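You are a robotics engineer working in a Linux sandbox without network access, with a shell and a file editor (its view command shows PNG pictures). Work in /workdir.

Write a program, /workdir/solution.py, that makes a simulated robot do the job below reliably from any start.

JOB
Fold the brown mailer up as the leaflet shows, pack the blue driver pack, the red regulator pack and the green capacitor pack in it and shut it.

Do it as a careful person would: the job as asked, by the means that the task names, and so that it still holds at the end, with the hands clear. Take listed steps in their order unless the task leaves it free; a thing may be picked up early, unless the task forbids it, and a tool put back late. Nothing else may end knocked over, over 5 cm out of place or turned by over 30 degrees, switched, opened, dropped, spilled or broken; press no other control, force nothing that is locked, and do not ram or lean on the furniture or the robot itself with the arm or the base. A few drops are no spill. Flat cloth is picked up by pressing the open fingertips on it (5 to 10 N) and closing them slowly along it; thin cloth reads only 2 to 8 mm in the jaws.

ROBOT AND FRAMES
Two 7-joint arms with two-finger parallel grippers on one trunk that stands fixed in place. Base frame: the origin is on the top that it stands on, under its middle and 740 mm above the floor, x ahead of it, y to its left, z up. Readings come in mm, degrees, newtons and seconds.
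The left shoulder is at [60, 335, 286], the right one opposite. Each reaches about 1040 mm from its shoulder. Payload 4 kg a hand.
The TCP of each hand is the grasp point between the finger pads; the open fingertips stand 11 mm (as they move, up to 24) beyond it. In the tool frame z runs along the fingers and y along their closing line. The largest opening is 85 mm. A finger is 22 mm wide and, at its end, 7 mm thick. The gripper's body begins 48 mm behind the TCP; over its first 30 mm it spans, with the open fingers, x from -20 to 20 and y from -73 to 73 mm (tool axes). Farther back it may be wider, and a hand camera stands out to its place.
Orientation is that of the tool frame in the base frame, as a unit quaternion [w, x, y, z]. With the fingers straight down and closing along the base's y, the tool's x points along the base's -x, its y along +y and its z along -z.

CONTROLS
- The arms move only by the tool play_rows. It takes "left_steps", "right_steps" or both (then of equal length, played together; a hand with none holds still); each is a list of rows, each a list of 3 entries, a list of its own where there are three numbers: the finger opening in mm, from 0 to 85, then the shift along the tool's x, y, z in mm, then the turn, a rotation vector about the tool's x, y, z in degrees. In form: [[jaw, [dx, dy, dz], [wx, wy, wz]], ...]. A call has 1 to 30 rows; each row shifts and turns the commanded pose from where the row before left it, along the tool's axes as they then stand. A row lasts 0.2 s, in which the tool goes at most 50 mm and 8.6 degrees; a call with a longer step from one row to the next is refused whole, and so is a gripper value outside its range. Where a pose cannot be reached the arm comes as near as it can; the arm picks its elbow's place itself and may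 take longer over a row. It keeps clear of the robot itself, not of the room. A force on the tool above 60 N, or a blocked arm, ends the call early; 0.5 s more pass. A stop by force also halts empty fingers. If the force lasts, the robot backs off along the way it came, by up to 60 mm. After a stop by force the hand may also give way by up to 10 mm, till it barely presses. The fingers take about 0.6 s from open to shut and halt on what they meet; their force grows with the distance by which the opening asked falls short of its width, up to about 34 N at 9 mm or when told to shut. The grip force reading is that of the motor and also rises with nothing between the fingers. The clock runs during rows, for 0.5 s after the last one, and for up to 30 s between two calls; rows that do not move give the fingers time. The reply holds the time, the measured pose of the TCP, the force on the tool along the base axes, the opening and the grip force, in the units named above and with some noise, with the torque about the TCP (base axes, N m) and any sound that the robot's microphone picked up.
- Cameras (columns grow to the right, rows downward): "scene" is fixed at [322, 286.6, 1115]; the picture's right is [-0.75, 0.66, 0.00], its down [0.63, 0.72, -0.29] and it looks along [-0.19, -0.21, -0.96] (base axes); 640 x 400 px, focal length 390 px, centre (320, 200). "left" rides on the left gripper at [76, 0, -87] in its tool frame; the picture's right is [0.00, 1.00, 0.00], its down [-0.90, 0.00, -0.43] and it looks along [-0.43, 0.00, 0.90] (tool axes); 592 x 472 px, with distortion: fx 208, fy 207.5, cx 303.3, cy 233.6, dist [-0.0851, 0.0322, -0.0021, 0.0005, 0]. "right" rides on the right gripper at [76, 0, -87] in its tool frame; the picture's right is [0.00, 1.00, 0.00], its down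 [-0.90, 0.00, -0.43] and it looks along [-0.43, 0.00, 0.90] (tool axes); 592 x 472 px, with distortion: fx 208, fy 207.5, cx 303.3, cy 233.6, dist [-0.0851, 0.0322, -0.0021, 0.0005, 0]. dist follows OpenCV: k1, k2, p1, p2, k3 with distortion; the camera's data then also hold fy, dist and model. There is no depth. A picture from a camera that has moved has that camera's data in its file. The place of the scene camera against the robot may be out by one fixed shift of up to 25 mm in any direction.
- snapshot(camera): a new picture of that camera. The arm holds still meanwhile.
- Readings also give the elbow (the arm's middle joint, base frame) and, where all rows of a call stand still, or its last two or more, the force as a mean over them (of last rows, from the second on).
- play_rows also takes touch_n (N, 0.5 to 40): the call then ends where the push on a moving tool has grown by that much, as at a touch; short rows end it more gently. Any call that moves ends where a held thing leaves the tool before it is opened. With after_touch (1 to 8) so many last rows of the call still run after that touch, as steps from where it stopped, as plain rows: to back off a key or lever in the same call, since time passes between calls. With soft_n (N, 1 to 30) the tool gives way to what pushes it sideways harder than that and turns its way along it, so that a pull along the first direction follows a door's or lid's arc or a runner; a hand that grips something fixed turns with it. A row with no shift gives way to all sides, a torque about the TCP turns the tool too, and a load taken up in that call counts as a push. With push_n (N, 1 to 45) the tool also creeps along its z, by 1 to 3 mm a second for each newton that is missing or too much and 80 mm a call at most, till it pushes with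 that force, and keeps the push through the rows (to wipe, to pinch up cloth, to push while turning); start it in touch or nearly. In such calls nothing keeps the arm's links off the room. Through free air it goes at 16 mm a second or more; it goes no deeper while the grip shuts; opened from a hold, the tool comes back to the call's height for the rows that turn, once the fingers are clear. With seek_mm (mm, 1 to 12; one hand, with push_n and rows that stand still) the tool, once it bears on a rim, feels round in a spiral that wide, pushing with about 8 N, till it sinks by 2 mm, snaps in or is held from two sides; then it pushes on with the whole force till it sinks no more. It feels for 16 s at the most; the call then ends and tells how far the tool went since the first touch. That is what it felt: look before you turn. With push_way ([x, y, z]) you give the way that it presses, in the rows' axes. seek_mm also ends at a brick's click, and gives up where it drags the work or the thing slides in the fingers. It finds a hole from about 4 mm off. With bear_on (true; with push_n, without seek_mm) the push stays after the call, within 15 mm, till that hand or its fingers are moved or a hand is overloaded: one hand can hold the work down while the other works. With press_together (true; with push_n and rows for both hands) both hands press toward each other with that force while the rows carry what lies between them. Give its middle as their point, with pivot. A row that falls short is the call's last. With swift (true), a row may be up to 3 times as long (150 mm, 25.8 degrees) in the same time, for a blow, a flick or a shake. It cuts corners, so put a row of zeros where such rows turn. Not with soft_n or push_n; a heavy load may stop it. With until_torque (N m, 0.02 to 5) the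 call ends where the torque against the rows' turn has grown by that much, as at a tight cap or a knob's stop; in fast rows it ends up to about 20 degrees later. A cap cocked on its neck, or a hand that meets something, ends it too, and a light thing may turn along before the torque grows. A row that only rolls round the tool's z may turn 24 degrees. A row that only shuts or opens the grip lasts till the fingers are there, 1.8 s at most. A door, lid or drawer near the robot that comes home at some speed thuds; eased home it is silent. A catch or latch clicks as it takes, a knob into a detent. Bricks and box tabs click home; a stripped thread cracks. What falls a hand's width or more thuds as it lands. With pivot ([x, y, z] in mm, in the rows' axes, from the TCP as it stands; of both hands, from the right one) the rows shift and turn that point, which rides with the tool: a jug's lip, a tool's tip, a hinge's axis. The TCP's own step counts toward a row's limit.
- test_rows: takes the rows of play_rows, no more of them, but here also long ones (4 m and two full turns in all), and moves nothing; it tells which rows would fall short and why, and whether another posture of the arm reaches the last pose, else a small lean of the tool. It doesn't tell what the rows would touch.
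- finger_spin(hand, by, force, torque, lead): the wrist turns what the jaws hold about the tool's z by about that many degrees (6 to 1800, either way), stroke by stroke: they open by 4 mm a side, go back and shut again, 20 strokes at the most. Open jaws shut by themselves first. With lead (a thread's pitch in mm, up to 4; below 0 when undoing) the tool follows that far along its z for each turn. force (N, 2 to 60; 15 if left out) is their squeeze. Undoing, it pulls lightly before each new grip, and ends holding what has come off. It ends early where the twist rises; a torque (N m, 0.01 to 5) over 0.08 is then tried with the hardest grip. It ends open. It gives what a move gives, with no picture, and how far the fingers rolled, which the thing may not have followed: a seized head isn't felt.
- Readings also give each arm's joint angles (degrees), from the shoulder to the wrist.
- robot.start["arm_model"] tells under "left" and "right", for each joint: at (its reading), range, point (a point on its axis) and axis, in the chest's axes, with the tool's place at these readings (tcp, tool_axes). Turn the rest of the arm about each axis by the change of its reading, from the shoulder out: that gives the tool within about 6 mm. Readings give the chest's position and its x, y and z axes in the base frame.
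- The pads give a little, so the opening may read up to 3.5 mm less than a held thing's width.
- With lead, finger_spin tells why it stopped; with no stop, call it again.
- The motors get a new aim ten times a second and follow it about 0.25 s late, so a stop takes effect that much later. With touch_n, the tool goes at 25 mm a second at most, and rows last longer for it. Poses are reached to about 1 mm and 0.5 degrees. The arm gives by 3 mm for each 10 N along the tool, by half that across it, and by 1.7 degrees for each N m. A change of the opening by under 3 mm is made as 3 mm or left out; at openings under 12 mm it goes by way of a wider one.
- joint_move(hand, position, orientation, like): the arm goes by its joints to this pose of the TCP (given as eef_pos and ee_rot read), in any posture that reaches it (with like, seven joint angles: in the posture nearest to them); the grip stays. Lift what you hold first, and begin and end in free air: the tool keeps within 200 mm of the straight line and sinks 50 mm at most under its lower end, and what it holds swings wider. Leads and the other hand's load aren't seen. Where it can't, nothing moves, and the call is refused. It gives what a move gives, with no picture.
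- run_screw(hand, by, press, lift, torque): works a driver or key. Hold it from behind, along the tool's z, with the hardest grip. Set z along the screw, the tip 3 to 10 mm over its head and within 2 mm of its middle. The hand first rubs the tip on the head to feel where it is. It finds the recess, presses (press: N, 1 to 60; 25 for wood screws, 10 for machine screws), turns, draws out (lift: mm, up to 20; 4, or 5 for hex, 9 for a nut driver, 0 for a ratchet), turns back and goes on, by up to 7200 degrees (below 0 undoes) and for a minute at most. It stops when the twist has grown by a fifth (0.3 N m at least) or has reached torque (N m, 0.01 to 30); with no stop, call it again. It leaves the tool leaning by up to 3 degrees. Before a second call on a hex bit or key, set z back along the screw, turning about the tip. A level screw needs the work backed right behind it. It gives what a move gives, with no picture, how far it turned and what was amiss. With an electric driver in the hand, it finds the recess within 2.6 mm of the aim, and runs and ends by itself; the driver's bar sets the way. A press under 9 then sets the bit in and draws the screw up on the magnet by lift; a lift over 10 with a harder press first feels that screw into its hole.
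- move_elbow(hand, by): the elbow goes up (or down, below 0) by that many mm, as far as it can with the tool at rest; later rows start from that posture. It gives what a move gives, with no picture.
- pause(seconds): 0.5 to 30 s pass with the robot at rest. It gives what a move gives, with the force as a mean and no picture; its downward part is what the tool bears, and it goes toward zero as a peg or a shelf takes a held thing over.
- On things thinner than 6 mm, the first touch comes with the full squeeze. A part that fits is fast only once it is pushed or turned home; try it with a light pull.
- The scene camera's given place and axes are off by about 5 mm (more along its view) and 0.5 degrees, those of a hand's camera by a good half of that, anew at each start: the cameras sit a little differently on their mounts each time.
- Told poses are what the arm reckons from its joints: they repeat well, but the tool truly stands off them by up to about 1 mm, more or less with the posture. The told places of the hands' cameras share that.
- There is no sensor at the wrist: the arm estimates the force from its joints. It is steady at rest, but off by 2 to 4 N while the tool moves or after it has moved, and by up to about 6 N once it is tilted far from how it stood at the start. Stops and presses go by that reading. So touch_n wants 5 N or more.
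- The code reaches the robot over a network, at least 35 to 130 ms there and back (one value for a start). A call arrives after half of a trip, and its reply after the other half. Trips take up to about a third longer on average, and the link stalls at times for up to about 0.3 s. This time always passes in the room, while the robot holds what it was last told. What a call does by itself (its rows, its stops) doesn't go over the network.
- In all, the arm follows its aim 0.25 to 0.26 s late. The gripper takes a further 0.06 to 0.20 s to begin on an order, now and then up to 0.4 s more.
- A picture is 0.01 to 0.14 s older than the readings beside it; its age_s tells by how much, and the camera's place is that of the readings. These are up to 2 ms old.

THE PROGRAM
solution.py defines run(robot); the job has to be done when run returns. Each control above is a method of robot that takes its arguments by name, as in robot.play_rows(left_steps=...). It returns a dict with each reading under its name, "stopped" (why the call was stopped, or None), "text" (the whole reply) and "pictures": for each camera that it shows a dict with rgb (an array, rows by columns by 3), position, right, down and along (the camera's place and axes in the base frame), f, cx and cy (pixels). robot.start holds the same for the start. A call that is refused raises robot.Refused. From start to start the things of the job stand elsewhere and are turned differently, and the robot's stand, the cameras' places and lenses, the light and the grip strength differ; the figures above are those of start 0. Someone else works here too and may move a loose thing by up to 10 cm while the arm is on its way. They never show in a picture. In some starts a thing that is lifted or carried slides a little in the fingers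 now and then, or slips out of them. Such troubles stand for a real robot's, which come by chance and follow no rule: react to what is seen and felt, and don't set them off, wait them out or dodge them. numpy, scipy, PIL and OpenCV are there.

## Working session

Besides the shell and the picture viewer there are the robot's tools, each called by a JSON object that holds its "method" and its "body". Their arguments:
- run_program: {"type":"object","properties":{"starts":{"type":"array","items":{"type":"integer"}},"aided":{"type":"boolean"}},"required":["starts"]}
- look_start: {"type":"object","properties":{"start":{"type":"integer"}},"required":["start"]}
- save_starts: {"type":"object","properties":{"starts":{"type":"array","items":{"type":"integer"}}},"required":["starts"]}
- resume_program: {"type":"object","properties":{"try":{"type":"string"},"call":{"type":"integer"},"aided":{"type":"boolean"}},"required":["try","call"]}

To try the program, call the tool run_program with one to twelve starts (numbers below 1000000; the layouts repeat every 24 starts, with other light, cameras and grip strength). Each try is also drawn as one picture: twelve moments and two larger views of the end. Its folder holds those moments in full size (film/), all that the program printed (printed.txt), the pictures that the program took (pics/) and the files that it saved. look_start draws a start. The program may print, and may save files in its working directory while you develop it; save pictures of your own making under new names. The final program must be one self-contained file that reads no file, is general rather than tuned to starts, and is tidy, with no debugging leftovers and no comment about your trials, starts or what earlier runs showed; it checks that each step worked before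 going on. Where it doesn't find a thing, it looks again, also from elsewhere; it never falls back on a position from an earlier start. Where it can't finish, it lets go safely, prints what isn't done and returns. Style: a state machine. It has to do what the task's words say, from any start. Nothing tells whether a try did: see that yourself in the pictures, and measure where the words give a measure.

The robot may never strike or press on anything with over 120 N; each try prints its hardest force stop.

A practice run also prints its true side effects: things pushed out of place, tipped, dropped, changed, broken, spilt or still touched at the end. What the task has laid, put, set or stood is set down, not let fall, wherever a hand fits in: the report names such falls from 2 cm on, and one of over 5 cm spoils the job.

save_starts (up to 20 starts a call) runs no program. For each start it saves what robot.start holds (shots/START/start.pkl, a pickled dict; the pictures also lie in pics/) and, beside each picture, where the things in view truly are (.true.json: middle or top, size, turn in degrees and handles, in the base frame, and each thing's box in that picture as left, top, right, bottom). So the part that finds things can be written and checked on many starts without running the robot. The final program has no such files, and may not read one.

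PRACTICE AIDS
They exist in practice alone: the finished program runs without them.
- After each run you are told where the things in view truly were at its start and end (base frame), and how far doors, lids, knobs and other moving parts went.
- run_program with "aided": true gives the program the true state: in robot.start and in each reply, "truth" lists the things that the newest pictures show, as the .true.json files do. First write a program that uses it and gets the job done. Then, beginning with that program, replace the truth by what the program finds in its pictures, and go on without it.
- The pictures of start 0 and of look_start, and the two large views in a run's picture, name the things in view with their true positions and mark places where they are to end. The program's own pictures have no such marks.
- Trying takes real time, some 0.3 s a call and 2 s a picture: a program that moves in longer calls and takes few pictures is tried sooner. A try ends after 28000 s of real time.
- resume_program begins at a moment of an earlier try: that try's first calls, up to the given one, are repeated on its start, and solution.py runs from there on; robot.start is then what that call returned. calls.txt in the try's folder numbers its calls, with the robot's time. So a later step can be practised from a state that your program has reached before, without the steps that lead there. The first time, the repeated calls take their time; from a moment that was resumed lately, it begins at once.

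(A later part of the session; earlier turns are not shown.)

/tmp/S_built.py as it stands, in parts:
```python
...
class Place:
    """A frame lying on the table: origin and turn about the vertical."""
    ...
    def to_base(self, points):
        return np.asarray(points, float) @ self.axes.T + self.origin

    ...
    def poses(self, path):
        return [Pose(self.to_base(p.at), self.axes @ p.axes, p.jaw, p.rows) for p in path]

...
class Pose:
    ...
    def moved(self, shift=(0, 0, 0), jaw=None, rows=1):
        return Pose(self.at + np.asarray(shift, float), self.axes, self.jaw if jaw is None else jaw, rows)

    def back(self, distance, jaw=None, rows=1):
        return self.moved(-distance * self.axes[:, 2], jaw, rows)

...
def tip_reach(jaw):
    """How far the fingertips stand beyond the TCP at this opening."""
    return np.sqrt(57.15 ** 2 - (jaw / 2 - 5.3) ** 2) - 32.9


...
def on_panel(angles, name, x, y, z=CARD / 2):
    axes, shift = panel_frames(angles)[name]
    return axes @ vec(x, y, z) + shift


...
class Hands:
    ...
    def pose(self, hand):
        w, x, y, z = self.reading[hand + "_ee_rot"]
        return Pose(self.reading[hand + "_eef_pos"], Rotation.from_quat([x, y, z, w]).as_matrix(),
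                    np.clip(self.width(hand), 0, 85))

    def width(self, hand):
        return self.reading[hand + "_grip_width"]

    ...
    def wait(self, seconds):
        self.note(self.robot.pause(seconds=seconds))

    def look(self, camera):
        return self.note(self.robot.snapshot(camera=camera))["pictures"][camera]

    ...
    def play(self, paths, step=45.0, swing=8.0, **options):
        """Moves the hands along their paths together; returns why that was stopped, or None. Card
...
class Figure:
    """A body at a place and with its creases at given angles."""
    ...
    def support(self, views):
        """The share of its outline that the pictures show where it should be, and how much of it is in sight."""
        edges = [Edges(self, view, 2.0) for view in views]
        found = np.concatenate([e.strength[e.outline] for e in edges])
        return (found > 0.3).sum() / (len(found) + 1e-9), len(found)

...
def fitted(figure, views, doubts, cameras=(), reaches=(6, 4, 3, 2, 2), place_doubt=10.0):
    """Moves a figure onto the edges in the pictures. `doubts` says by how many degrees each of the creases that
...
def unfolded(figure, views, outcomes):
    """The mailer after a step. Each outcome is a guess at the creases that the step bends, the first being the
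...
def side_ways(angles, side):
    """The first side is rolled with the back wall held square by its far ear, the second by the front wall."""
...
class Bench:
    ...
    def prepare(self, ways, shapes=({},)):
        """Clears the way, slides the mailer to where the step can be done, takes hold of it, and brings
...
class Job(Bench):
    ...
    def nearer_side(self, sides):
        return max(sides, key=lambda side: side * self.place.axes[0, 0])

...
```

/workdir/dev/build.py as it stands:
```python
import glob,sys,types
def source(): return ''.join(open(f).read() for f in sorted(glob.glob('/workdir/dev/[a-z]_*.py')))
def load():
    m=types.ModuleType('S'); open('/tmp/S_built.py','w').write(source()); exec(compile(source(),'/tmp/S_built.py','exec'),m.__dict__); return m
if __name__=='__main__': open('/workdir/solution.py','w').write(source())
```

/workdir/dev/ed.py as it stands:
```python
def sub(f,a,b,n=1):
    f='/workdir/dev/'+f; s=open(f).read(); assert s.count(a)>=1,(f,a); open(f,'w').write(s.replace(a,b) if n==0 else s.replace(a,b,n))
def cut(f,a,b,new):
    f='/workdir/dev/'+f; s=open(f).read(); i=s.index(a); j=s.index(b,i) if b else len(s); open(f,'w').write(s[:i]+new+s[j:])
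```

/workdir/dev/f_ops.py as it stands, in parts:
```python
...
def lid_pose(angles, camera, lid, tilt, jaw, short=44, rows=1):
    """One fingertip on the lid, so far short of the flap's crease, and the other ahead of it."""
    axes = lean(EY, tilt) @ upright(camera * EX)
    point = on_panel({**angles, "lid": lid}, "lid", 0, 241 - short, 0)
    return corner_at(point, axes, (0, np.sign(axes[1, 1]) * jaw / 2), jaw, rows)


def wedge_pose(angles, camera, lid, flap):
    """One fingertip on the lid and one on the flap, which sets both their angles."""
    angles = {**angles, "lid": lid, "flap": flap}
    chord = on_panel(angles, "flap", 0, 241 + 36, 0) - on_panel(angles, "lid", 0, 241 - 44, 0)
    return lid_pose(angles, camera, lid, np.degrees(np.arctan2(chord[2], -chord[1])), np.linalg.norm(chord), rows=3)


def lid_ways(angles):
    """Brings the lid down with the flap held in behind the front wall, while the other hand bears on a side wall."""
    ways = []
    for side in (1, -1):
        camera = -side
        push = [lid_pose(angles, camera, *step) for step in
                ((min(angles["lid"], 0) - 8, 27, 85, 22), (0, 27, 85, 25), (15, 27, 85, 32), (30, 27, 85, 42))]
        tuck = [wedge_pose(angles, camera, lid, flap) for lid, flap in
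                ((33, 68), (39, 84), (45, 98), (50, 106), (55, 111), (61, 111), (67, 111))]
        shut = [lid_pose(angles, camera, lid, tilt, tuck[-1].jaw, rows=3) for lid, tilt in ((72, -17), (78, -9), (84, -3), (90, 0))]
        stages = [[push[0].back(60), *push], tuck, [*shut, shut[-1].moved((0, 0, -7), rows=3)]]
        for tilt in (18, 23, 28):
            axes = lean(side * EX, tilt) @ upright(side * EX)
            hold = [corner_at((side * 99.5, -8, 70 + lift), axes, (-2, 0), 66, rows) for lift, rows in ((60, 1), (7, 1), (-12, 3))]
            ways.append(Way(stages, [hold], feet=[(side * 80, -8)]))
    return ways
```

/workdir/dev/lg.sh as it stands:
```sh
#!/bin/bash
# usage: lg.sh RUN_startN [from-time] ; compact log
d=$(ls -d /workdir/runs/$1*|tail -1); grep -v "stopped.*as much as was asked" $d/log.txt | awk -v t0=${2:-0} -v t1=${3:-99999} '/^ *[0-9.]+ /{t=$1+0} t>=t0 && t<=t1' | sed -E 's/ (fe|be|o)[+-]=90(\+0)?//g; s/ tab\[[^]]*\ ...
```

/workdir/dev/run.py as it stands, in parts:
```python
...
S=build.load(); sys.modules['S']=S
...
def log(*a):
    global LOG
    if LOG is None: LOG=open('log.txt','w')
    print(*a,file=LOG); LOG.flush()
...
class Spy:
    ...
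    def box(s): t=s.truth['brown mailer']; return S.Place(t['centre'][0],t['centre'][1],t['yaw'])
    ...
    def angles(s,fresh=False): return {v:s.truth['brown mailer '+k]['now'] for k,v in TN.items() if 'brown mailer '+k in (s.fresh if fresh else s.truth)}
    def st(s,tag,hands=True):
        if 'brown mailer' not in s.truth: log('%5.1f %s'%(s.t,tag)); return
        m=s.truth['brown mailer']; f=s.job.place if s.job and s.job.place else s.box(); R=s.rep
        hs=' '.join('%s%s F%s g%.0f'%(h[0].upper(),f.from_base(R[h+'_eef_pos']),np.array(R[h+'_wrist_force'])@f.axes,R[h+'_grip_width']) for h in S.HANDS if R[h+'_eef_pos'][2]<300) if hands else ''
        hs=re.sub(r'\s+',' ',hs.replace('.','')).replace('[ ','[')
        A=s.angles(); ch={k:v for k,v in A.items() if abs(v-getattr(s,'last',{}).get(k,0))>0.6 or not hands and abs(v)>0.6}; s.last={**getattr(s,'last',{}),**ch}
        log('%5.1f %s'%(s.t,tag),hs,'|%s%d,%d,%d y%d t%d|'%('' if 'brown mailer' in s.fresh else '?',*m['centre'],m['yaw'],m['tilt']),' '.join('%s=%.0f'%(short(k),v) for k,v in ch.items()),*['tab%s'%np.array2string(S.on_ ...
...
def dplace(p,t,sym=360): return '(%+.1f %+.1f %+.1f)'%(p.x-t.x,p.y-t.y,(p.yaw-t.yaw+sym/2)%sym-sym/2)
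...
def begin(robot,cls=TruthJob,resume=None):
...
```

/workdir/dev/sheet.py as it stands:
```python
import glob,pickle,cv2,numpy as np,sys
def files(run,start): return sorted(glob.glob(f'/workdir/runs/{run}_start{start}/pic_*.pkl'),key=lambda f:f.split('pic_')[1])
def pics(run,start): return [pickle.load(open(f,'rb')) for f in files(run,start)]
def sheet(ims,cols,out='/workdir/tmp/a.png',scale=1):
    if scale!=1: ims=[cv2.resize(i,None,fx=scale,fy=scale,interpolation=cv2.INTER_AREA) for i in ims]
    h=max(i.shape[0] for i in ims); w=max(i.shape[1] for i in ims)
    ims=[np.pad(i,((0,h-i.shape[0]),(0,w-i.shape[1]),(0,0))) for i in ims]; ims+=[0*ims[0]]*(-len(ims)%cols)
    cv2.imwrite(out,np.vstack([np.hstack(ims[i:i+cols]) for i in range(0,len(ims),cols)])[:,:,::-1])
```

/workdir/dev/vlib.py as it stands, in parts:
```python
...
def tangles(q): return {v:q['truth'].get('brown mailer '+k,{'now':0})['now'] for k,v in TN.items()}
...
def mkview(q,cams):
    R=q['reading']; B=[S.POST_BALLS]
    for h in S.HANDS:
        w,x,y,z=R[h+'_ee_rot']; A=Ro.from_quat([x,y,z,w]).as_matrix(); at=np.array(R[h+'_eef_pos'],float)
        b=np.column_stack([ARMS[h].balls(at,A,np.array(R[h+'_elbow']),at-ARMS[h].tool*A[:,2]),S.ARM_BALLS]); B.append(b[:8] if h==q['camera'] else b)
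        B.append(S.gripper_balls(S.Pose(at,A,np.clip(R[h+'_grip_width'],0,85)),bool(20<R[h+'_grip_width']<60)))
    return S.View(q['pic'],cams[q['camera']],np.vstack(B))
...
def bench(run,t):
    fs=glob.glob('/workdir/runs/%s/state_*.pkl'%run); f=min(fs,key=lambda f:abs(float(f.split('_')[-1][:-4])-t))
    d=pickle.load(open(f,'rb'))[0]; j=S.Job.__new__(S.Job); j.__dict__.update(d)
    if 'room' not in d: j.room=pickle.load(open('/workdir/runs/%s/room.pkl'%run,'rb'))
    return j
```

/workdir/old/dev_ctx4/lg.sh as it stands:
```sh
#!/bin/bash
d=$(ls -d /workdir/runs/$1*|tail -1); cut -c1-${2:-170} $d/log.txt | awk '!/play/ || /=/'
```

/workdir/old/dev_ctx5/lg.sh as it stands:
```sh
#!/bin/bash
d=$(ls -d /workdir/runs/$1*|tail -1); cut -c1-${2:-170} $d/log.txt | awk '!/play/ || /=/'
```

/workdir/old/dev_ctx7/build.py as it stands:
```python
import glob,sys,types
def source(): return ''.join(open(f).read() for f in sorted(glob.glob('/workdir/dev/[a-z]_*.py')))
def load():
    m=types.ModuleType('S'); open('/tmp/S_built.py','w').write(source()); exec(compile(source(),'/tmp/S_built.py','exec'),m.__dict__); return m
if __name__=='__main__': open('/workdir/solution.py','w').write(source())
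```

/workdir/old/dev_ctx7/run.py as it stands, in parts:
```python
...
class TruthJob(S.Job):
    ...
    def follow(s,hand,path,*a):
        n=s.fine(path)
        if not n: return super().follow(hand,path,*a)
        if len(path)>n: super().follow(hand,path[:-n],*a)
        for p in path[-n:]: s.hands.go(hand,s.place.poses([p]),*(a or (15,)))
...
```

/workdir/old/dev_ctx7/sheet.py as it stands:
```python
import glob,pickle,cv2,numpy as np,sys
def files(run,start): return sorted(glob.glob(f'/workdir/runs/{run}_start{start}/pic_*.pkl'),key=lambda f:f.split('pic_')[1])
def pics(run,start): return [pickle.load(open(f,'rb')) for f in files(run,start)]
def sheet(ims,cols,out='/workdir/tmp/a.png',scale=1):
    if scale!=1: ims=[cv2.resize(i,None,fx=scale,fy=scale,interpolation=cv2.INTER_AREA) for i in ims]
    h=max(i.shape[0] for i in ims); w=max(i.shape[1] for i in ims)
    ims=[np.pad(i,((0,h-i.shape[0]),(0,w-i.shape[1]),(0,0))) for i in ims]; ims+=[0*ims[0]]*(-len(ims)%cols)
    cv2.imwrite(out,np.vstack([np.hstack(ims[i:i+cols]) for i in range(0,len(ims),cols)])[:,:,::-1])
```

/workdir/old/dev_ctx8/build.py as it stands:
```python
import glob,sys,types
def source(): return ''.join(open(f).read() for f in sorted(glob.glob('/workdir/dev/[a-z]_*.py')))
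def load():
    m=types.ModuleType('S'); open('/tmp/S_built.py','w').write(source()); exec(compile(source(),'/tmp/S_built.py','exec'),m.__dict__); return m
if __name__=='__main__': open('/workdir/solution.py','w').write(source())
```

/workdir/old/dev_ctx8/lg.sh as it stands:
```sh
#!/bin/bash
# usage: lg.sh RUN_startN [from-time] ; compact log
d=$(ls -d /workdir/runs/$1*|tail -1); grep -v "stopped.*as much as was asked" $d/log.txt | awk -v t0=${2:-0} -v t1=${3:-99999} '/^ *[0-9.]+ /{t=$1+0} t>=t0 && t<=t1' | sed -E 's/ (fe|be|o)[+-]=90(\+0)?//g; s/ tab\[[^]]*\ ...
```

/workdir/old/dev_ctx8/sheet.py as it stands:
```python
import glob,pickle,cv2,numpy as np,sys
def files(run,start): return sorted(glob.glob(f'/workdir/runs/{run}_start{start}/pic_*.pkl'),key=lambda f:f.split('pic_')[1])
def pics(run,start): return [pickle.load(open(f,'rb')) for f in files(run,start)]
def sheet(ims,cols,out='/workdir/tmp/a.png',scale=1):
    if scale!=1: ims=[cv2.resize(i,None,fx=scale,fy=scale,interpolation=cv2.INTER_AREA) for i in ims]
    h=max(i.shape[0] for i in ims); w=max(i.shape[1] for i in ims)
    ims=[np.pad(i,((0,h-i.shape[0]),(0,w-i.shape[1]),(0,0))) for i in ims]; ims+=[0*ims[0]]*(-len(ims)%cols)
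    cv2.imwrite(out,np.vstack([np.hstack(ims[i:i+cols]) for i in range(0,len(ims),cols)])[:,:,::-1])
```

```bash
cd /workdir; dev/py - <<'E'
import sys; sys.path.insert(0,'dev')
from ed import *
sub('f_ops.py','''        push = [lid_pose(angles, camera, *step) for step in
                ((min(angles["lid"], 0) - 8, 27, 85, 22), (0, 27, 85, 25), (15, 27, 85, 32), (30, 27, 85, 42))]
        tuck = [wedge_pose(angles, camera, lid, flap) for lid, flap in
                ((33, 68), (39, 84), (45, 98), (50, 106), (55, 111), (61, 111), (67, 111))]
''','''        push = [lid_pose(angles, camera, lid, 27, 85, 17) for lid in np.linspace(min(angles["lid"] - 6, 20), 36, 5)]
        push.append(lid_pose(angles, camera, 36, 27, 85, rows=2))
        tuck = [wedge_pose(angles, camera, lid, flap) for lid, flap in
                ((37, 68), (41, 84), (45, 98), (49, 109), (53, 119), (59, 119), (65, 119))]
''')
E
cat > tmp/exp.py <<'E'
import sys; sys.path.insert(0,'/workdir/dev')
from run import *
def tipin(job,spy,worker):
    A=spy.angles(); p=job.hands.pose(worker); t=S.on_panel(A,'flap',0,303,0); q=(spy.box().to_base(t)-p.at)@p.axes
    w=job.hands.width(worker); return ' gap%.0f depth%.0f tip%s jaw%.0f'%(w/2-abs(q[1]),S.tip_reach(w)-q[2],t[1:],job.hands.aim[worker].jaw)
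def stepwise(job,spy,worker,stage,tag,look=()):
    for i,p in enumerate(stage):
        job.follow(worker,[p]); spy.st('%s%d'%(tag,i)+tipin(job,spy,worker))
def run(robot):
    job,state,spy=begin(robot,resume='050_start12[367]')
    way,worker=job.prepare(S.lid_ways(job.angles)); spy.st('held',True)
    P=job.place; k=[i for i,w in enumerate(S.lid_ways(job.angles)) if np.allclose(w.work[0].at,way.work[0].at) and np.allclose(w.work[0].axes,way.work[0].axes)][0]
    for n,(dy,dz) in enumerate(((0,0),(4,3),(-4,-3),(-4,3),(4,-3))):
        job.angles.update({a:spy.angles()[a] for a in('lid','flap')})
        push,tuck,shut=[[p.moved((0,dy,dz),rows=p.rows) for p in st] for st in S.lid_ways(job.angles)[k].stages]
        log('trial',dy,dz)
        if n==0: job.follow(worker,push[:2]); stepwise(job,spy,worker,push[2:],'push')
        else: job.follow(worker,push); spy.st('push'+tipin(job,spy,worker))
        job.follow(worker,tuck); spy.st('tuck'+tipin(job,spy,worker))
        spy.tag='tuck'; job.hands.look(worker)
        if n<4:
            job.follow(worker,[tuck[-2],tuck[-3],tuck[-4],tuck[-4].back(60,85,6),push[-1].back(80)]); spy.st('out')
    stepwise(job,spy,worker,shut[:-1],'shut')
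    job.hands.play({worker: job.place.poses(shut[-1:])}, touch_n=14); spy.st('press')
    job.hands.wait(7); job.hands.go(worker, [job.hands.aim[worker].moved((0, 0, 50), rows=8)]); spy.st('up')
    spy.tag='shut'; job.hands.look(worker)
E
cp tmp/exp.py solution.py; python3 -c "import solution"
```

```text
(no output)
```

{"method": "resume_program", "body": {"try": "050_start126", "call": 322, "aided": true}}

```text
start 126: the program ran to its end; ended at 931 s after 45 calls; force stops 0; side effects: spares box right side is still touched; spares box right roll is still touched; picture: runs/053_start126/film.png
truly, at the start (base frame, mm): brown mailer middle [214.0, -44.0, 2.0], turned 60.0 degrees; blue driver pack middle [262.0, -316.0, 11.0], turned -36.0 degrees; brown mailer inside top [210.0, -42.0, 3.0], turned 60.0 degrees; red regulator pack middle [159.0, 314.0, 11.0], turned 70.0 degrees; green capacitor pack middle [211.0, -464.0, 11.0], turned 47.0 degrees; brown mailer right front ear middle [354.0, 14.0, 2.0], turned to -0.0 degrees (shut 90.0, open 0.0); brown mailer front wall middle [293.0, -91.0, 2.0], turned to 0.0 degrees (shut 90.0, open 0.0); brown mailer right inner wall middle [318.0, 133.0, 2.0], turned to 0.0 degrees (shut 90.0, open 0.0); brown mailer right wall top middle [299.0, 101.0, 2.0], turned to 0.0 degrees (shut 90.0, open 0.0); brown mailer right outer wall middle [281.0, 70.0, 2.0], turned to -0.0 degrees (shut 90.0, open 0.0)
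truly, at the end (base frame, mm): brown mailer middle [335.0, -27.0, 2.0], turned 109.0 degrees; blue driver pack middle [345.0, -26.0, 36.0], turned 109.0 degrees; brown mailer inside top [332.0, -28.0, 3.0], turned 109.0 degrees; red regulator pack middle [342.0, -62.0, 14.0], turned 19.0 degrees; green capacitor pack middle [319.0, -6.0, 14.0], turned 19.0 degrees; brown mailer right wall top middle [304.0, 63.0, 68.0], turned to 91.8 degrees (shut 90.0, open 0.0); brown mailer right lid wing middle [306.0, 55.0, 41.0], turned to 90.7 degrees (shut 90.0, open 0.0); brown mailer right outer wall middle [303.0, 66.0, 35.0], turned to 89.8 degrees (shut 90.0, open 0.0); brown mailer right inner wall middle [306.0, 59.0, 35.0], turned to 87.6 degrees (shut 90.0, open 0.0); brown mailer lid middle [335.0, -27.0, 66.0], turned to 91.4 degrees (shut 90.0, open 0.0); brown mailer front wall middle [391.0, -8.0, 35.0], turned to 89.5 degrees (shut 90.0, open 0.0); brown mailer tuck flap middle [389.0, -9.0, 34.0], turned to 88.2 degrees (shut 90.0, open 0.0); brown mailer left wall top middle [366.0, -117.0, 69.0], turned to 88.9 degrees (shut 90.0, open 0.0); brown mailer left lid wing middle [363.0, -110.0, 41.0], turned to 89.1 degrees (shut 90.0, open 0.0); brown mailer back wall middle [280.0, -46.0, 35.0], turned to 90.9 degrees (shut 90.0, open 0.0); brown mailer left inner wall middle [365.0, -113.0, 36.0], turned to 90.5 degrees (shut 90.0, open 0.0)
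truly, parts that move: brown mailer right front ear turns from 90 (shut) to 0 (open) degrees: -0 at the start, -0 to 90 on the way, 89.6 at the end; brown mailer front wall turns from 90 (shut) to 0 (open) degrees: 0 at the start, 0 to 89.7 on the way, 89.5 at the end; brown mailer right inner wall turns from 90 (shut) to 0 (open) degrees: 0 at the start, 0 to 87.7 on the way, 87.6 at the end; brown mailer right wall top turns from 90 (shut) to 0 (open) degrees: 0 at the start, 0 to 91.8 on the way, 91.8 at the end; brown mailer right outer wall turns from 90 (shut) to 0 (open) degrees: -0 at the start, -0 to 90.4 on the way, 89.8 at the end; brown mailer tuck flap turns from 90 (shut) to 0 (open) degrees: 65.8 at the start, 48 to 117.7 on the way, 88.2 at the end; brown mailer left lid wing turns from 90 (shut) to 0 (open) degrees: 89.2 at the start, 89.1 to 89.2 on the way, 89.1 at the end; brown mailer right lid wing turns from 90 (shut) to 0 (open) degrees: 90.8 at the start, 90.7 to 90.8 on the way, 90.7 at the end
```

```bash
cd /workdir; W=200 dev/lg.sh 053 | sed 's/L\[10[^R]*R/R/'
```

```text
resume /workdir/runs/050_start126/state_0826.2.pkl 826.3
   plan 0s: ('way 0 by right', [], [])
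846.3 held L[105 -8 84] F[3 2 25] g70 |334,-26,2 y109 t0| F=89 B=90 L=-18 T=66 t-=89 i-=90 w-=89 t+=92 i+=88 w+=91
trial 0 0
851.2 push0 gap17 depth24 tip[ 23. 217.] jaw85 R[0 41 193] F[-0 4 -1] g85 |334,-26,2 y109 t0| L=-9
852.2 push1 gap14 depth6 tip[-13. 203.] jaw85 R[-1 16 194] F[-2 4 -2] g85 |334,-26,2 y109 t0| B=91 L=5
853.2 push2 gap10 depth10 tip[-37. 202.] jaw85 R[-0 -7 188] F[-1 9 -1] g85 |335,-26,2 y109 t0| L=18 T=48
854.2 push3 gap13 depth-18 tip[-72. 164.] jaw85 R[-0 -33 176] F[0 5 0] g85 |335,-26,2 y109 t0| L=35 T=53
855.2 push4 gap-10 depth-7 tip[-71. 164.] jaw85 R[-0 -16 155] F[-2 3 1] g86 |335,-26,2 y109 t0| L=34 T=54
860.0 tuck gap-13 depth-21 tip[-51.  57.] jaw44 R[-0 -37 110] F[0 -0 2] g45 |335,-26,2 y109 t0| L=63 T=112
864.9 out R[0 20 226] F[-2 2 -0] g85 |335,-26,2 y109 t0| L=32 T=66
trial 4 3
868.0 push gap-5 depth-15 tip[-66. 156.] jaw85 R[-0 -13 157] F[0 2 -1] g85 |335,-26,2 y109 t0| L=33
872.8 tuck gap-12 depth-19 tip[-45.  62.] jaw44 R[0 -33 113] F[0 -0 1] g44 |335,-26,2 y109 t0| B=90 L=61 T=117
877.6 out R[1 24 229] F[1 3 -1] g85 |335,-26,2 y109 t0| L=33 T=69
trial -4 -3
880.5 push gap1 depth-30 tip[-77. 134.] jaw85 R[0 -21 151] F[-2 3 1] g85 |335,-26,2 y109 t0| L=42
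885.3 tuck gap-15 depth-22 tip[-55.  52.] jaw44 R[0 -40 107] F[4 0 1] g45 |335,-26,2 y109 t0| L=67 T=107
890.2 out R[-0 16 223] F[0 2 -0] g85 |335,-27,2 y109 t0| L=36 T=69
trial -4 3
893.2 push gap4 depth-26 tip[-72. 142.] jaw85 R[-0 -21 157] F[-1 3 1] g85 |335,-27,2 y109 t0| L=38
898.0 tuck gap-16 depth-20 tip[-57.  58.] jaw44 R[0 -40 113] F[0 -0 1] g45 |335,-27,2 y109 t0| L=63 T=106
902.9 out R[0 16 229] F[-2 3 -0] g85 |335,-27,2 y109 t0| L=36 T=69
trial 4 -3
905.7 push gap-5 depth-21 tip[-71. 145.] jaw85 R[-0 -13 152] F[-2 2 2] g85 |335,-27,2 y109 t0| 
910.7 tuck gap-10 depth-21 tip[-43.  55.] jaw44 R[0 -32 108] F[1 -0 2] g45 |335,-27,2 y109 t0| B=90 L=66 T=118
912.0 shut0 gap-10 depth-33 tip[-50.  42.] jaw44 R[0 -34 104] F[1 1 3] g46 |335,-27,2 y109 t0| L=72 T=110
913.3 shut1 gap-8 depth-45 tip[-54.  31.] jaw44 R[0 -34 101] F[-1 -1 2] g46 |335,-27,2 y109 t0| L=78 T=103
914.5 shut2 gap-6 depth-55 tip[-58.  19.] jaw44 R[1 -33 97] F[-0 -2 3] g46 |335,-27,2 y109 t0| L=84 T=95
   stopped 916: stopped in row 3 (right hand): the held thing left the tool
917.8 shut3 gap-4 depth-65 tip[-58.   4.] jaw44 R[-0 -31 90] F[-2 5 3] g44 |335,-27,2 y109 t0| L=92 T=88
919.0 press R[-0 -32 89] F[-2 5 13] g46 |335,-27,2 y109 t0| B=91
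   stopped 928: stopped in row 4 (right hand): the held thing left the tool
930.5 up R[0 -30 131] F[1 2 -3] g44 |335,-27,2 y109 t0|
```

```bash
cd /workdir; cat dev/vlib.py; dev/py - <<'E'
import sys,pickle,glob; sys.path.insert(0,'/workdir/dev')
from sheet import *
import cv2
P=[p for p in pics('053','126') if p['tag'] in('tuck','shut')]; Q=[p for p in pics('050','129') if 885<p['t']<893]
crop=lambda im,c:cv2.resize(im[c[1]-118:c[1]+118,c[0]-148:c[0]+148],None,fx=2,fy=2,interpolation=cv2.INTER_CUBIC)
sheet([P[0]['pic']['rgb'],P[-1]['pic']['rgb']]+[crop(q['pic']['rgb'],(300,160)) for q in Q],2,scale=0.9)
E
```

```text
# offline helpers for the vision (dev only)
import os,sys; os.environ['OMP_NUM_THREADS']=os.environ['OPENBLAS_NUM_THREADS']='1'
from sheet import *
import build,time
from scipy.spatial.transform import Rotation as Ro
cv2.setNumThreads(1)
S=build.load(); sys.modules['S']=S
np.set_printoptions(precision=1,suppress=True,linewidth=200)
PN={'red':'red regulator pack','green':'green capacitor pack','blue':'blue driver pack'}
TN={'front wall':'front','back wall':'back','lid':'lid','tuck flap':'flap'}
for w,s in(('left',-1),('right',1)):
    for a,b in(('front ear','front ear'),('back ear','back ear'),('outer wall','outer'),('wall top','top'),('inner wall','inner'),('lid wing','wing')): TN[w+' '+a]=(b,s)
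def short(k): return {'front':'F','back':'B','lid':'L','flap':'T'}[k] if isinstance(k,str) else ''.join(w[0] for w in k[0].split())+'+-'[k[1]<0]
def tplace(q,n='brown mailer'): t=q['truth'][PN.get(n,n)]; return S.Place(*t['centre'][:2],t['yaw'])
def tangles(q): return {v:q['truth'].get('brown mailer '+k,{'now':0})['now'] for k,v in TN.items()}
ST=pickle.load(open('/workdir/shots/0/start.pkl','rb')); ARMS={h:S.Arm(h,ST) for h in S.HANDS}
def mkview(q,cams):
    R=q['reading']; B=[S.POST_BALLS]
    for h in S.HANDS:
        w,x,y,z=R[h+'_ee_rot']; A=Ro.from_quat([x,y,z,w]).as_matrix(); at=np.array(R[h+'_eef_pos'],float)
        b=np.column_stack([ARMS[h].balls(at,A,np.array(R[h+'_elbow']),at-ARMS[h].tool*A[:,2]),S.ARM_BALLS]); B.append(b[:8] if h==q['camera'] else b)
        B.append(S.gripper_balls(S.Pose(at,A,np.clip(R[h+'_grip_width'],0,85)),bool(20<R[h+'_grip_width']<60)))
    return S.View(q['pic'],cams[q['camera']],np.vstack(B))
def diff(p,t,sym=360): return np.array([p.x-t.x,p.y-t.y,(p.yaw-t.yaw+sym/2)%sym-sym/2])
def draw(fig,v,scale=3,half=110,reach=2):
    e=S.Edges(fig,v,reach); im=v.images['rgb'].copy(); im[~v.clear]*=0.5; im=cv2.resize(np.uint8(im),None,fx=scale,fy=scale,interpolation=cv2.INTER_CUBIC)
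    for p,s,o in zip(v.project(fig.points[e.index]+e.rim),e.strength,e.outline):
        cv2.circle(im,tuple(np.int32((p+.5)*scale)),1,((0,255,0) if o else (0,255,255)) if s>0.3 else ((255,0,0) if o else (255,0,255)),-1)
    u,w=np.int32(np.clip(v.project(fig.points).mean(0),half,(592-half,472-half))*scale); h=half*scale
    return im[w-h:w+h,u-h:u+h]
import glob
def bench(run,t):
    fs=glob.glob('/workdir/runs/%s/state_*.pkl'%run); f=min(fs,key=lambda f:abs(float(f.split('_')[-1][:-4])-t))
    d=pickle.load(open(f,'rb'))[0]; j=S.Job.__new__(S.Job); j.__dict__.update(d)
    if 'room' not in d: j.room=pickle.load(open('/workdir/runs/%s/room.pkl'%run,'rb'))
    return j
```

View /workdir/tmp/a.png

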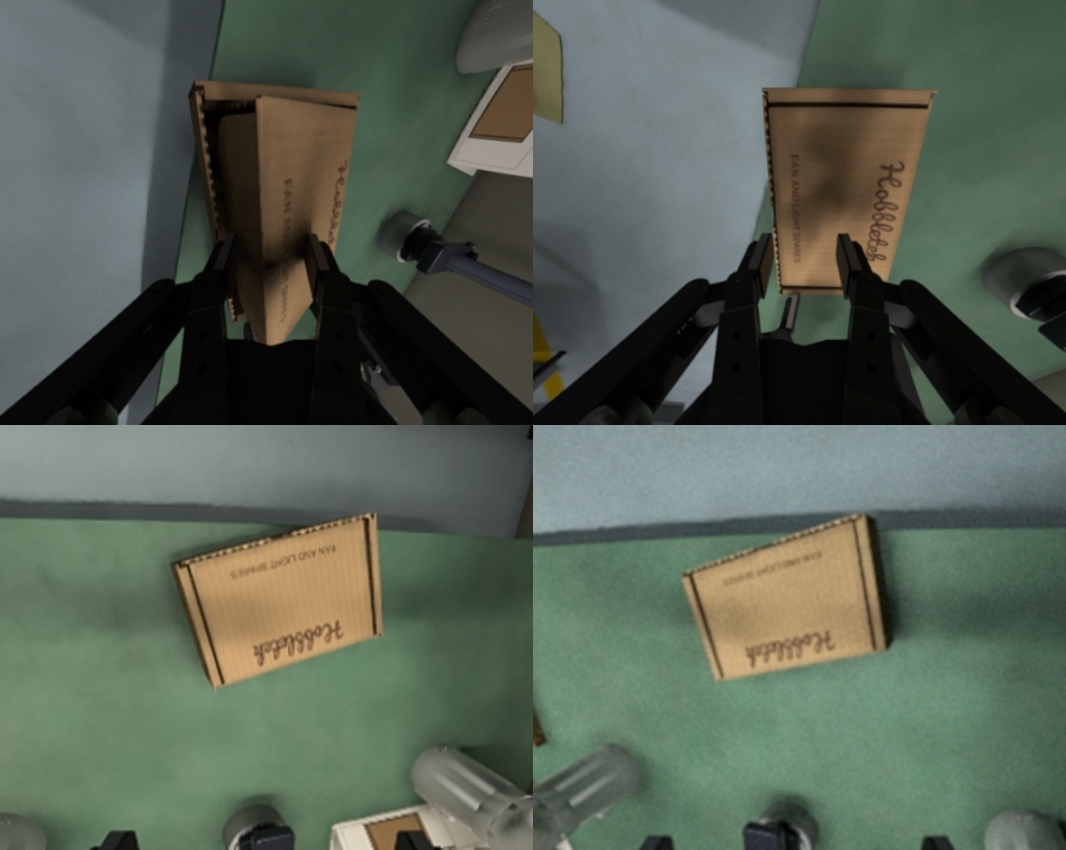

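```bash
cd /workdir; cat > tmp/t1.py <<'E'
import sys; sys.path.insert(0,'/workdir/dev')
from vlib import *
j=bench('050_start126',826)
for run in('053','051'):
  for q in pics(run,'126'):
    if q['camera']!='right' or q['tag']=='see': continue
    v=mkview(q,j.cameras); T=tangles(q); t=time.time()
    f=S.Figure(S.MAILER,S.Place(*q['belief'][0]),q['belief'][1])
    u=S.unfolded(f,[v],[{'lid':64,'flap':118},{'lid':64,'flap':70}])
    h=S.fitted(S.Figure(S.MAILER,f.place,{**f.angles,'lid':64,'flap':118}),[v],{'lid':4,'flap':6},place_doubt=1)
    print(q['tag'],'true %.0f %.0f'%(T['lid'],T['flap']),'unf %.0f %.0f'%(u.angles['lid'],u.angles['flap']),'sup %.2f %d'%u.support([v]),'| fit %.0f %.0f'%(h.angles['lid'],h.angles['flap']),'sup %.2f %d'%h.support([v]),'%.1fs'%(time.time()-t))
E
dev/py tmp/t1.py
```

```text
tuck true 63 112 unf 64 118 sup 1.00 60 | fit 65 118 sup 1.00 60 0.8s
tuck true 61 118 unf 57 120 sup 0.99 68 | fit 64 118 sup 1.00 62 0.8s
tuck true 67 107 unf 65 115 sup 0.98 61 | fit 66 116 sup 1.00 61 0.8s
tuck true 63 106 unf 64 111 sup 1.00 56 | fit 62 118 sup 1.00 58 0.8s
tuck true 66 118 unf 67 120 sup 1.00 62 | fit 65 118 sup 1.00 63 0.8s
shut true 91 88 unf 77 120 sup 1.00 44 | fit 67 118 sup 1.00 53 0.8s
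tuck2 true 31 72 unf 75 48 sup 0.85 67 | fit 64 118 sup 0.42 95 0.8s
tuck4 true 39 80 unf 84 67 sup 0.84 69 | fit 64 118 sup 0.57 80 0.8s
tuck6 true 52 81 unf 49 77 sup 0.83 53 | fit 64 118 sup 0.78 64 0.8s
shut1 true 64 49 unf 62 53 sup 0.99 70 | fit 64 117 sup 0.36 118 0.8s
```

```bash
cd /workdir
cat > tmp/exp.py <<'E'
import sys; sys.path.insert(0,'/workdir/dev')
from run import *
def run(robot):
    job,state,spy=begin(robot,resume='050_start127')
    side=job.nearer_side([1,-1])
    shapes = [{("outer", side): a} for a in (10, 40, 70)] + [{"back": 90}]
    way,worker=job.prepare(S.side_ways(job.angles,side),shapes); spy.st('held',True); log(dplace(job.place,spy.box()))
    (under,*rolling),(grip,tipping),holder=way.stages,way.holds,S.OTHER[worker]
    job.follow(holder,tipping,5,2); spy.st('tip')
    job.follow(worker,under,20); spy.st('under')
    job.follow(holder,[grip[-1].moved((0,0,-1))],5,2); spy.st('down')
    job.follow(worker,rolling[0][:10]); spy.st('up')
    for i,p in enumerate(rolling[0][10:]+rolling[1]): job.follow(worker,[p]); spy.st('roll%d'%i)
E
cp tmp/exp.py solution.py; python3 -c "import solution"
```

```text
(no output)
```

{"method": "resume_program", "body": {"try": "050_start127", "call": 136, "aided": true}}

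```text
start 127: the program ran to its end; ended at 393 s after 25 calls; force stops 0; side effects: spares box right back ear is still touched; picture: runs/054_start127/film.png
truly, at the start (base frame, mm): brown mailer middle [212.0, -130.0, 2.0], turned 59.0 degrees; blue driver pack middle [230.0, -384.0, 11.0], turned -45.0 degrees; brown mailer inside top [208.0, -128.0, 3.0], turned 59.0 degrees; red regulator pack middle [166.0, 235.0, 11.0], turned -24.0 degrees; green capacitor pack middle [183.0, -492.0, 11.0], turned -156.0 degrees; brown mailer right front ear middle [352.0, -73.0, 2.0], turned to -0.0 degrees (shut 90.0, open 0.0); brown mailer right inner wall middle [317.0, 46.0, 2.0], turned to 0.0 degrees (shut 90.0, open 0.0); brown mailer right wall top middle [298.0, 15.0, 2.0], turned to 0.0 degrees (shut 90.0, open 0.0); brown mailer right outer wall middle [279.0, -17.0, 2.0], turned to -0.0 degrees (shut 90.0, open 0.0); brown mailer front wall middle [291.0, -177.0, 2.0], turned to 0.0 degrees (shut 90.0, open 0.0)
truly, at the end (base frame, mm): brown mailer middle [306.0, -90.0, 2.0], turned 112.0 degrees; blue driver pack middle [230.0, -384.0, 11.0], turned -45.0 degrees; brown mailer inside top [303.0, -92.0, 3.0], turned 112.0 degrees; red regulator pack middle [166.0, 235.0, 11.0], turned -24.0 degrees; green capacitor pack middle [183.0, -492.0, 11.0], turned -156.0 degrees; brown mailer right back ear middle [240.0, -15.0, 34.0], turned to 90.6 degrees (shut 90.0, open 0.0); brown mailer left wall top middle [342.0, -179.0, 69.0], turned to 80.7 degrees (shut 90.0, open 0.0); brown mailer right front ear middle [302.0, 11.0, 34.0], turned to 88.6 degrees (shut 90.0, open 0.0); brown mailer right outer wall middle [257.0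, 32.0, 2.0], turned to 0.5 degrees (shut 90.0, open 0.0); brown mailer left inner wall middle [340.0, -175.0, 37.0], turned to 98.6 degrees (shut 90.0, open 0.0); brown mailer left outer wall middle [343.0, -182.0, 35.0], turned to 89.6 degrees (shut 90.0, open 0.0); brown mailer left front ear middle [373.0, -166.0, 34.0], turned to 89.5 degrees (shut 90.0, open 0.0); brown mailer left back ear middle [311.0, -191.0, 34.0], turned to 89.5 degrees (shut 90.0, open 0.0); brown mailer left lid wing middle [273.0, -224.0, 123.0], turned to 1.1 degrees (shut 90.0, open 0.0); brown mailer right wall top middle [244.0, 67.0, 2.0], turned to 0.2 degrees (shut 90.0, open 0.0); brown mailer right lid wing middle [190.0, -16.0, 123.0], turned to 0.1 degrees (shut 90.0, open 0.0)
truly, parts that move: brown mailer right front ear turns from 90 (shut) to 0 (open) degrees: -0 at the start, -48.9 to 154.4 on the way, 88.6 at the end; brown mailer right inner wall turns from 90 (shut) to 0 (open) degrees: 0 at the start, 0 to 0.1 on the way, 0.1 at the end; brown mailer right wall top turns from 90 (shut) to 0 (open) degrees: 0 at the start, 0 to 0.3 on the way, 0.2 at the end; brown mailer right outer wall turns from 90 (shut) to 0 (open) degrees: -0 at the start, -0.1 to 7.3 on the way, 0.5 at the end; brown mailer front wall turns from 90 (shut) to 0 (open) degrees: 0 at the start, 0 to 152.3 on the way, 88.5 at the end; brown mailer left front ear turns from 90 (shut) to 0 (open) degrees: -0 at the start, -48.9 to 154.6 on the way, 89.5 at the end; brown mailer back wall turns from 90 (shut) to 0 (open) degrees: -0 at the start, -0 to 131.6 on the way, 88.5 at the end; brown mailer left back ear turns from 90 (shut) to 0 (open) degrees: 0 at the start, 0 to 150.5 on the way, 89.5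 at the end
```

```bash
cd /workdir; cut -c1-200 runs/054*/log.txt
```

```text
resume /workdir/runs/050_start127/state_0352.6.pkl 352.7
   plan 0s: ('way 0 by right', [], [])
365.5 held L[97 19 53] F[1 3 2] g3 |307,-91,2 y111 t0| F=89 B=88 L=-19 T=1 fe-=89 be-=86 t-=1 i-=1 w-=1 fe+=89 be+=89
(-0.1 -1.1 +0.4)
367.2 tip L[103 21 53] F[-1 1 -1] g3 |304,-92,14 y110 t7| o+=7
371.5 under L[103 21 53] F[-1 1 -1] g3 R[-243 -8 24] F[-1 1 -0] g0 |304,-92,14 y110 t7| 
373.0 down L[97 20 52] F[2 1 2] g3 R[-243 -8 24] F[-2 1 -0] g0 |305,-93,2 y110 t0| o-=9 t-=5 i-=4 o+=1
378.0 up L[96 21 53] F[4 1 3] g3 R[-84 -8 79] F[-2 -0 4] g58 |306,-91,2 y111 t0| fe-=90 be-=90 o-=90 t-=73 i-=11 be+=90
378.9 roll0 L[96 21 53] F[4 1 3] g3 R[-82 -7 68] F[-1 -1 4] g52 |306,-91,2 y111 t0| t-=94
380.1 roll1 L[96 21 53] F[2 1 2] g3 R[-81 -9 60] F[0 -1 4] g50 |306,-91,2 y111 t0| o-=89 t-=99 i-=21
381.2 roll2 L[96 21 53] F[2 1 2] g3 R[-78 -7 49] F[-1 -0 4] g50 |306,-91,2 y111 t0| i-=34
382.3 roll3 L[96 21 53] F[2 1 2] g3 R[-81 -8 40] F[0 -0 4] g41 |306,-91,2 y112 t0| i-=50
383.5 roll4 L[96 21 53] F[1 1 2] g3 R[-85 -8 36] F[2 1 5] g28 |306,-91,2 y112 t0| i-=63
384.8 roll5 L[95 20 53] F[-1 0 2] g3 R[-90 -8 37] F[4 -1 7] g22 |307,-92,2 y112 t0| t-=82 i-=85 tab[-76.6   3.3]
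386.6 roll6 L[96 21 53] F[-0 0 3] g3 R[-93 -8 37] F[4 -0 6] g9 |306,-90,2 y112 t0| o-=90 t-=71 i-=109 be+=91 tab[-91.5   2.8]
388.7 roll7 L[96 21 53] F[-1 0 3] g3 R[-93 -8 37] F[1 0 2] g9 |306,-90,2 y112 t0| 
   >>390 heard: click, click
390.1 roll8 L[96 21 53] F[-0 0 2] g3 R[-93 -8 33] F[1 1 15] g9 |306,-90,2 y112 t0| t-=81 i-=100 tab[-91.6   1.7]
391.4 roll9 L[96 21 52] F[-0 0 2] g3 R[-94 -8 33] F[1 -1 0] g26 |306,-90,2 y112 t0| i-=99 tab[-90.3   1.7]
393.3 roll10 L[96 21 52] F[-0 0 3] g3 R[-94 -8 108] F[-0 0 1] g26 |306,-90,2 y112 t0| 
```

```bash
cd /workdir; cat dev/b_kin.py; sed -n 1,86p dev/mock.py
```

```text
# ---------------------------------------------------------------- arm model

SWIVELS = np.float32([0, -15, 15, -30, 30])
HAND_BALLS = np.float32([(0, 0, -250, 48), (0, 0, -200, 48), (0, 0, -155, 46), (-12, 0, -105, 46), (65, 0, -160, 42),
                         (72, 0, -105, 34), (0, 40, -65, 30), (0, -40, -65, 30), (0, 0, -30, 28), (0, 0, 8, 15)])
ARM_BALLS = np.float32([*[55] * 4, *[50] * 4, *HAND_BALLS[:, 3]])


def bearing(y, x):
    return np.degrees(np.arctan2(y, x))


def unwound(angles, period):
    """Angles along the last axis with their jumps by whole periods taken out."""
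    jumps = np.rint(np.diff(angles, prepend=angles[..., :1]) / period)
    return angles - period * np.cumsum(jumps, -1)


class Arm:
    """Shoulder-elbow-wrist model of one arm, for choosing among ways to do a step."""

    def __init__(self, hand, start):
        model = start["arm_model"][hand]
        points = np.array(model["point"]) + np.array(start["chest position"])
        tcp = np.array(model["tcp"]) + np.array(start["chest position"])
        self.hand = hand
        self.shoulder = np.float32([points[0][0], points[0][1], points[1][2]])
        self.upper, self.fore, self.tool = (float(np.linalg.norm(b - a)) for a, b in
                                            ((points[1], points[3]), (points[3], points[5]), (points[5], tcp)))
        self.limits = [float(high) for _, high in model["range"]]
        self.mirror = -float(np.sign(model["axis"][0][2]))
        x, y, _ = np.array(model["tool_axes"]) @ (points[5] - points[3])
        self.roll_zero = 90.0 * round((model["at"][6] * self.mirror - bearing(y, -x)) / 90.0 + 2 * (model["at"][5] < 0))

    def follow(self, at, axes):
        """For m paths of n poses each: the least slack to the joints' limits (degrees) with the best
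        swivel of the elbow, and the joint angles, elbows and wrists along the way."""
        at, axes = np.float32(at), np.float32(axes)
        wrist = at - self.tool * axes[..., 2]
        reach = np.sqrt(dot(wrist - self.shoulder, wrist - self.shoulder))
        along = (wrist - self.shoulder) / reach[..., None]
        left = np.stack([-along[..., 1], along[..., 0], 0 * reach], -1) / np.hypot(along[..., :1], along[..., 1:2])
        up = np.cross(along, left)
        first, second = (np.arccos(np.clip((a ** 2 + reach ** 2 - b ** 2) / (2 * a * reach), -1, 1))
                         for a, b in ((self.upper, self.fore), (self.fore, self.upper)))
        bend, c, s = np.degrees(first + second), np.cos(second), np.sin(second)
        rise, sway = cos(SWIVELS)[:, None, None], sin(SWIVELS)[:, None, None]
        x, y, z = ([dot(axes[..., i], way) for way in (along, up, left)] for i in range(3))
        fore_x, fore_y, fore_z = (c * t[0] - s * (rise * t[1] + sway * t[2]) for t in (x, y, z))
        plain = bearing(rise * z[2] - sway * z[1], -c * (rise * z[1] + sway * z[2]) - s * z[0])
        roll = unwound(plain, 180)
        roll -= 180 * np.sign(roll[..., :1]) * (np.abs(roll[..., :1]) > 125)
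        flips = np.rint((roll - plain) / 180)
        pitch = np.degrees(np.arccos(np.clip(fore_z, -1, 1)))
        spin = unwound(wrap(bearing(fore_y, -fore_x) + self.roll_zero + 180 * flips), 360)
        slack = np.minimum.reduce([self.limits[4] - np.abs(roll), self.limits[5] - pitch, self.limits[6] - np.abs(spin),
                                   75 - np.abs(np.diff(roll, prepend=roll[..., :1]))]).min(2)
        slack = np.minimum(slack, np.minimum(2 * (self.limits[3] - bend), bend - 10).min(1)) - np.abs(SWIVELS)[:, None] / 4
        best = np.minimum(slack, 25).argmax(0)
        pick = best, np.arange(len(at))
        out = rise[best] * up + sway[best] * left
        upper = np.cos(first)[..., None] * along + np.sin(first)[..., None] * out
        joints = np.stack([*self.shoulder_joints(upper, np.cross(out, along)), bend, self.mirror * roll[pick],
                           pitch[pick] * (1 - 2 * (flips[pick] % 2)), self.mirror * spin[pick]], -1)
        return slack[pick], joints, self.shoulder + self.upper * upper, wrist

    def shoulder_joints(self, upper, hinge):
        """The first three joint angles, from the directions of the upper arm and of the elbow's axis."""
        across = upper[..., 0] * hinge[..., 1] - upper[..., 1] * hinge[..., 0]
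        sign = np.where(across < 0, -1, 1)
        return (-self.mirror * bearing(sign * upper[..., 1], sign * upper[..., 0]),
                sign * np.degrees(np.arccos(np.clip(upper[..., 2], -1, 1))),
                self.mirror * bearing(sign * hinge[..., 2], sign * across))

    def balls(self, at, axes, elbow, wrist):
        """Centres of the balls (radii in ARM_BALLS) that cover the arm and its hand."""
        upper = [self.shoulder + share * (elbow - self.shoulder) for share in (0.4, 0.6, 0.8, 1.0)]
        fore = [elbow + share * (wrist - elbow) for share in (0.25, 0.5, 0.75, 1.0)]
        hand = at[..., None, :] + HAND_BALLS[:, :3] @ np.swapaxes(axes, -1, -2)
        return np.concatenate([np.stack(upper + fore, -2), hand], -2, dtype=np.float32)


def postures(joints):
    """This posture, its twin with the shoulder turned half round, and one with the elbow straight up;
    first the one that leaves the shoulder most room on the way down."""
    first, second, third = joints[:3]
    twin, level = [wrap(first + 180), -second, wrap(third + 180)], [first - third, second, 0]
    order = [twin, level, joints[:3]] if second < 0 and abs(third) > 40 else [joints[:3], level, twin]
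    return [np.concatenate([shoulder, joints[3:]]) for shoulder in order]


def sampled(path):
    """Places and axes along a path, at fairly even steps and at its lowest and most leaning."""
    poses, dense = path[:1], spread(path[0], [p.moved() for p in path[1:]], 110.0, 20.0)
    marked = [min(dense, key=lambda p: p.at[2]), max(dense, key=lambda p: p.axes[2, 2]), dense[-1]]
    for pose in dense:
        if pose in marked or np.linalg.norm(pose.at - poses[-1].at) / 40 + angle_between(pose, poses[-1]) / 12 > 1:
            poses.append(pose)
    return np.array([p.at for p in poses]), np.array([p.axes for p in poses])


def gap(centres, radii, other_centres, other_radii):
    """Least distance between two sets of balls, over the last two axes of each."""
    apart = np.sqrt(sum((centres[..., :, None, i] - other_centres[..., None, :, i]) ** 2 for i in range(3)))
    return (apart - radii[:, None] - other_radii).min((-1, -2))
# kinematic stand-in for the robot: tests planning and code paths offline (dev only)
import sys,os,json,glob,pickle,time; sys.path.insert(0,'/workdir/dev')
os.environ['OMP_NUM_THREADS']=os.environ['OPENBLAS_NUM_THREADS']='1'
import numpy as np, build, rooms
from scipy.spatial.transform import Rotation as Ro
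S=build.load(); S.print=lambda *a:0
EXTRA={3:{'red':(230,180,20)},16:{'red':(250,330,40)},22:{'green':(150,-470,30)}}
class Mock:
    class Refused(Exception): pass
    def __init__(s,i):
        s.start=pickle.load(open(f'/workdir/shots/{i}/start.pkl','rb')); s.r=dict(s.start); s.arms={h:S.Arm(h,s.start) for h in S.HANDS}; s.job=None; s.calls=0; s.notes=[]
    def set(s,h,at,R,jaw,q=None):
        x,y,z,w=Ro.from_matrix(R).as_quat(); s.r[h+'_eef_pos']=at; s.r[h+'_ee_rot']=[w,x,y,z]
        sl,j,e,_=s.arms[h].follow(at[None,None],R[None,None]); s.r[h+'_joint angles']=j[0,0]; s.r[h+'_elbow']=e[0,0]
        if jaw is not None:
            w=max(jaw,3)
            if s.job.grasp and jaw==0: w=s.job.grasp.width-1
            s.r[h+'_grip_width']=w
        return sl[0]
    def get(s,h):
        w,x,y,z=s.r[h+'_ee_rot']; return np.array(s.r[h+'_eef_pos'],float),Ro.from_quat([x,y,z,w]).as_matrix()
    def rep(s,dt): s.r['t']+=dt; s.calls+=1; return {**s.r,'stopped':None,'text':''}
    def play_rows(s,left_steps=None,right_steps=None,**k):
        for h,rows in(('left',left_steps),('right',right_steps)):
            if rows:
                at,R=s.get(h); n=len(rows); assert n<=30
                for jaw,d,w in rows:
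                    assert np.linalg.norm(d)<=50 and np.linalg.norm(w)<=(24 if np.linalg.norm(d)<1e-6 and np.hypot(w[0],w[1])<1e-6 else 8.6) and 0<=jaw<=85,(jaw,d,w)
                    at=at+R@d; R=R@Ro.from_rotvec(w,degrees=True).as_matrix()
                if s.set(h,at,R,jaw)<0: s.notes.append('SLACK')
        return s.rep(0.2*n+0.5)
    def joint_move(s,hand,position,orientation,like):
        w,x,y,z=orientation; dt=np.abs(np.array(like)-s.r[hand+'_joint angles']).max()/20+1
        s.set(hand,np.array(position),Ro.from_quat([x,y,z,w]).as_matrix(),None); s.r[hand+'_joint angles']=np.array(like); return s.rep(dt)
    def snapshot(s,camera): return {'pictures':{camera:None},'text':''}
    def test_rows(s,**k): return {'text':''}
    def pause(s,seconds): return s.rep(seconds)
class MockJob(S.Job):
    grasp=None
    def view(s,h): s.hands.look(h)
    def confirm(s,*a,**k): pass
    def check_bearing(s,*a): pass
    def see_pack(s,*a,**k): return True
    def see_packed(s,n,v): del s.loose[n]; s.packed.add(n); return True
    def inspect(s):
        if len(s.look_at(s.place.origin,40))<2: s.out+='(1view)'
        R=s.rng; s.angles.update({k:v if v==90 else v+R.normal()*(4 if k=='back' else 2) for k,v in s.outcomes[0].items()}); s.outcomes=[{}]
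        s.place=S.Place(s.place.x+2*R.normal(),s.place.y+2*R.normal(),s.place.yaw+R.normal())
        s.latched={d for d in(1,-1) if s.angles['inner',d]==90}
    def pick(s,h,g): s.grasp=g; super().pick(h,g)
    def set_down(s,h,p,*a): super().set_down(h,p,*a); s.grasp=None
    def set_aside(s,name,*a):
        super().set_aside(name,*a); p=s.loose[name]; s.out+='[%s>%.0f,%.0f]'%(name[0],p.x,p.y)
    def carry_path(s,*a):
        r=super().carry_path(*a); s.out+='J' if r is None else 'H' if max(p.at[2] for p in r)>200 else ''; return r
    def plan(s,ways,shapes=({},)):
        p=super().plan(ways,shapes)
        if p and not p.blocking:
            q=p.drags[-1][1][-1] if p.drags else s.place
            s.out+=' %s:%s%d'%(s.state[:2],p.worker[0],ways.index(p.way))+('*%d(%.0f,%.0f,%.0f)'%(len(p.drags),q.x,q.y,S.wrap(q.yaw)) if p.drags else '')
        return p
def setup(i):
    R=np.random.default_rng(i); i%=24
    T={}
    for f in glob.glob(f'/workdir/shots/{i}/pics/*.true.json'):
        for t in json.load(open(f))['things']: T[t['name']]=t
    P=lambda t:S.Place(t['centre'][0]+R.normal(),t['centre'][1]+R.normal(),t['yaw']+0.4*R.normal())
    m=Mock(i); j=MockJob(m); m.job=j; j.room=rooms.room(S,i)
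    if os.path.exists(f'/workdir/tmp/room{i}.pkl'): j.room.__dict__.update(pickle.load(open(f'/workdir/tmp/room{i}.pkl','rb')))
    j.place=P(T['brown mailer']); j.out=''; j.rng=R
    j.loose={n.split()[0]:P(t) for n,t in T.items() if n.endswith('pack') and 'goal' not in n}; j.loose.update({k:S.Place(*v) for k,v in EXTRA.get(i,{}).items()})
    return m,j
def sim(i,until=os.environ.get("UNTIL","done")):
    m,j=setup(i); j.state='make_room'; t=time.process_time()
    try:
        j.look_everywhere(0)
        for n in range(40):
            if j.state in('done',until): break
            j.state=getattr(j,j.state)()
            if len(j.out)>330: break
    except S.Trouble as e: j.out+=' TROUBLE(%s) %s'%(j.state,e)
    print('%2d t=%.0f calls=%d cpu=%.0f'%(i,m.r['t'],m.calls,time.process_time()-t),j.out,*set(m.notes),flush=True)
if __name__=='__main__':
    from multiprocessing import Pool
    L=[int(a) for a in sys.argv[1:]] or range(24)
    Pool(2).map(sim,L,1)
```

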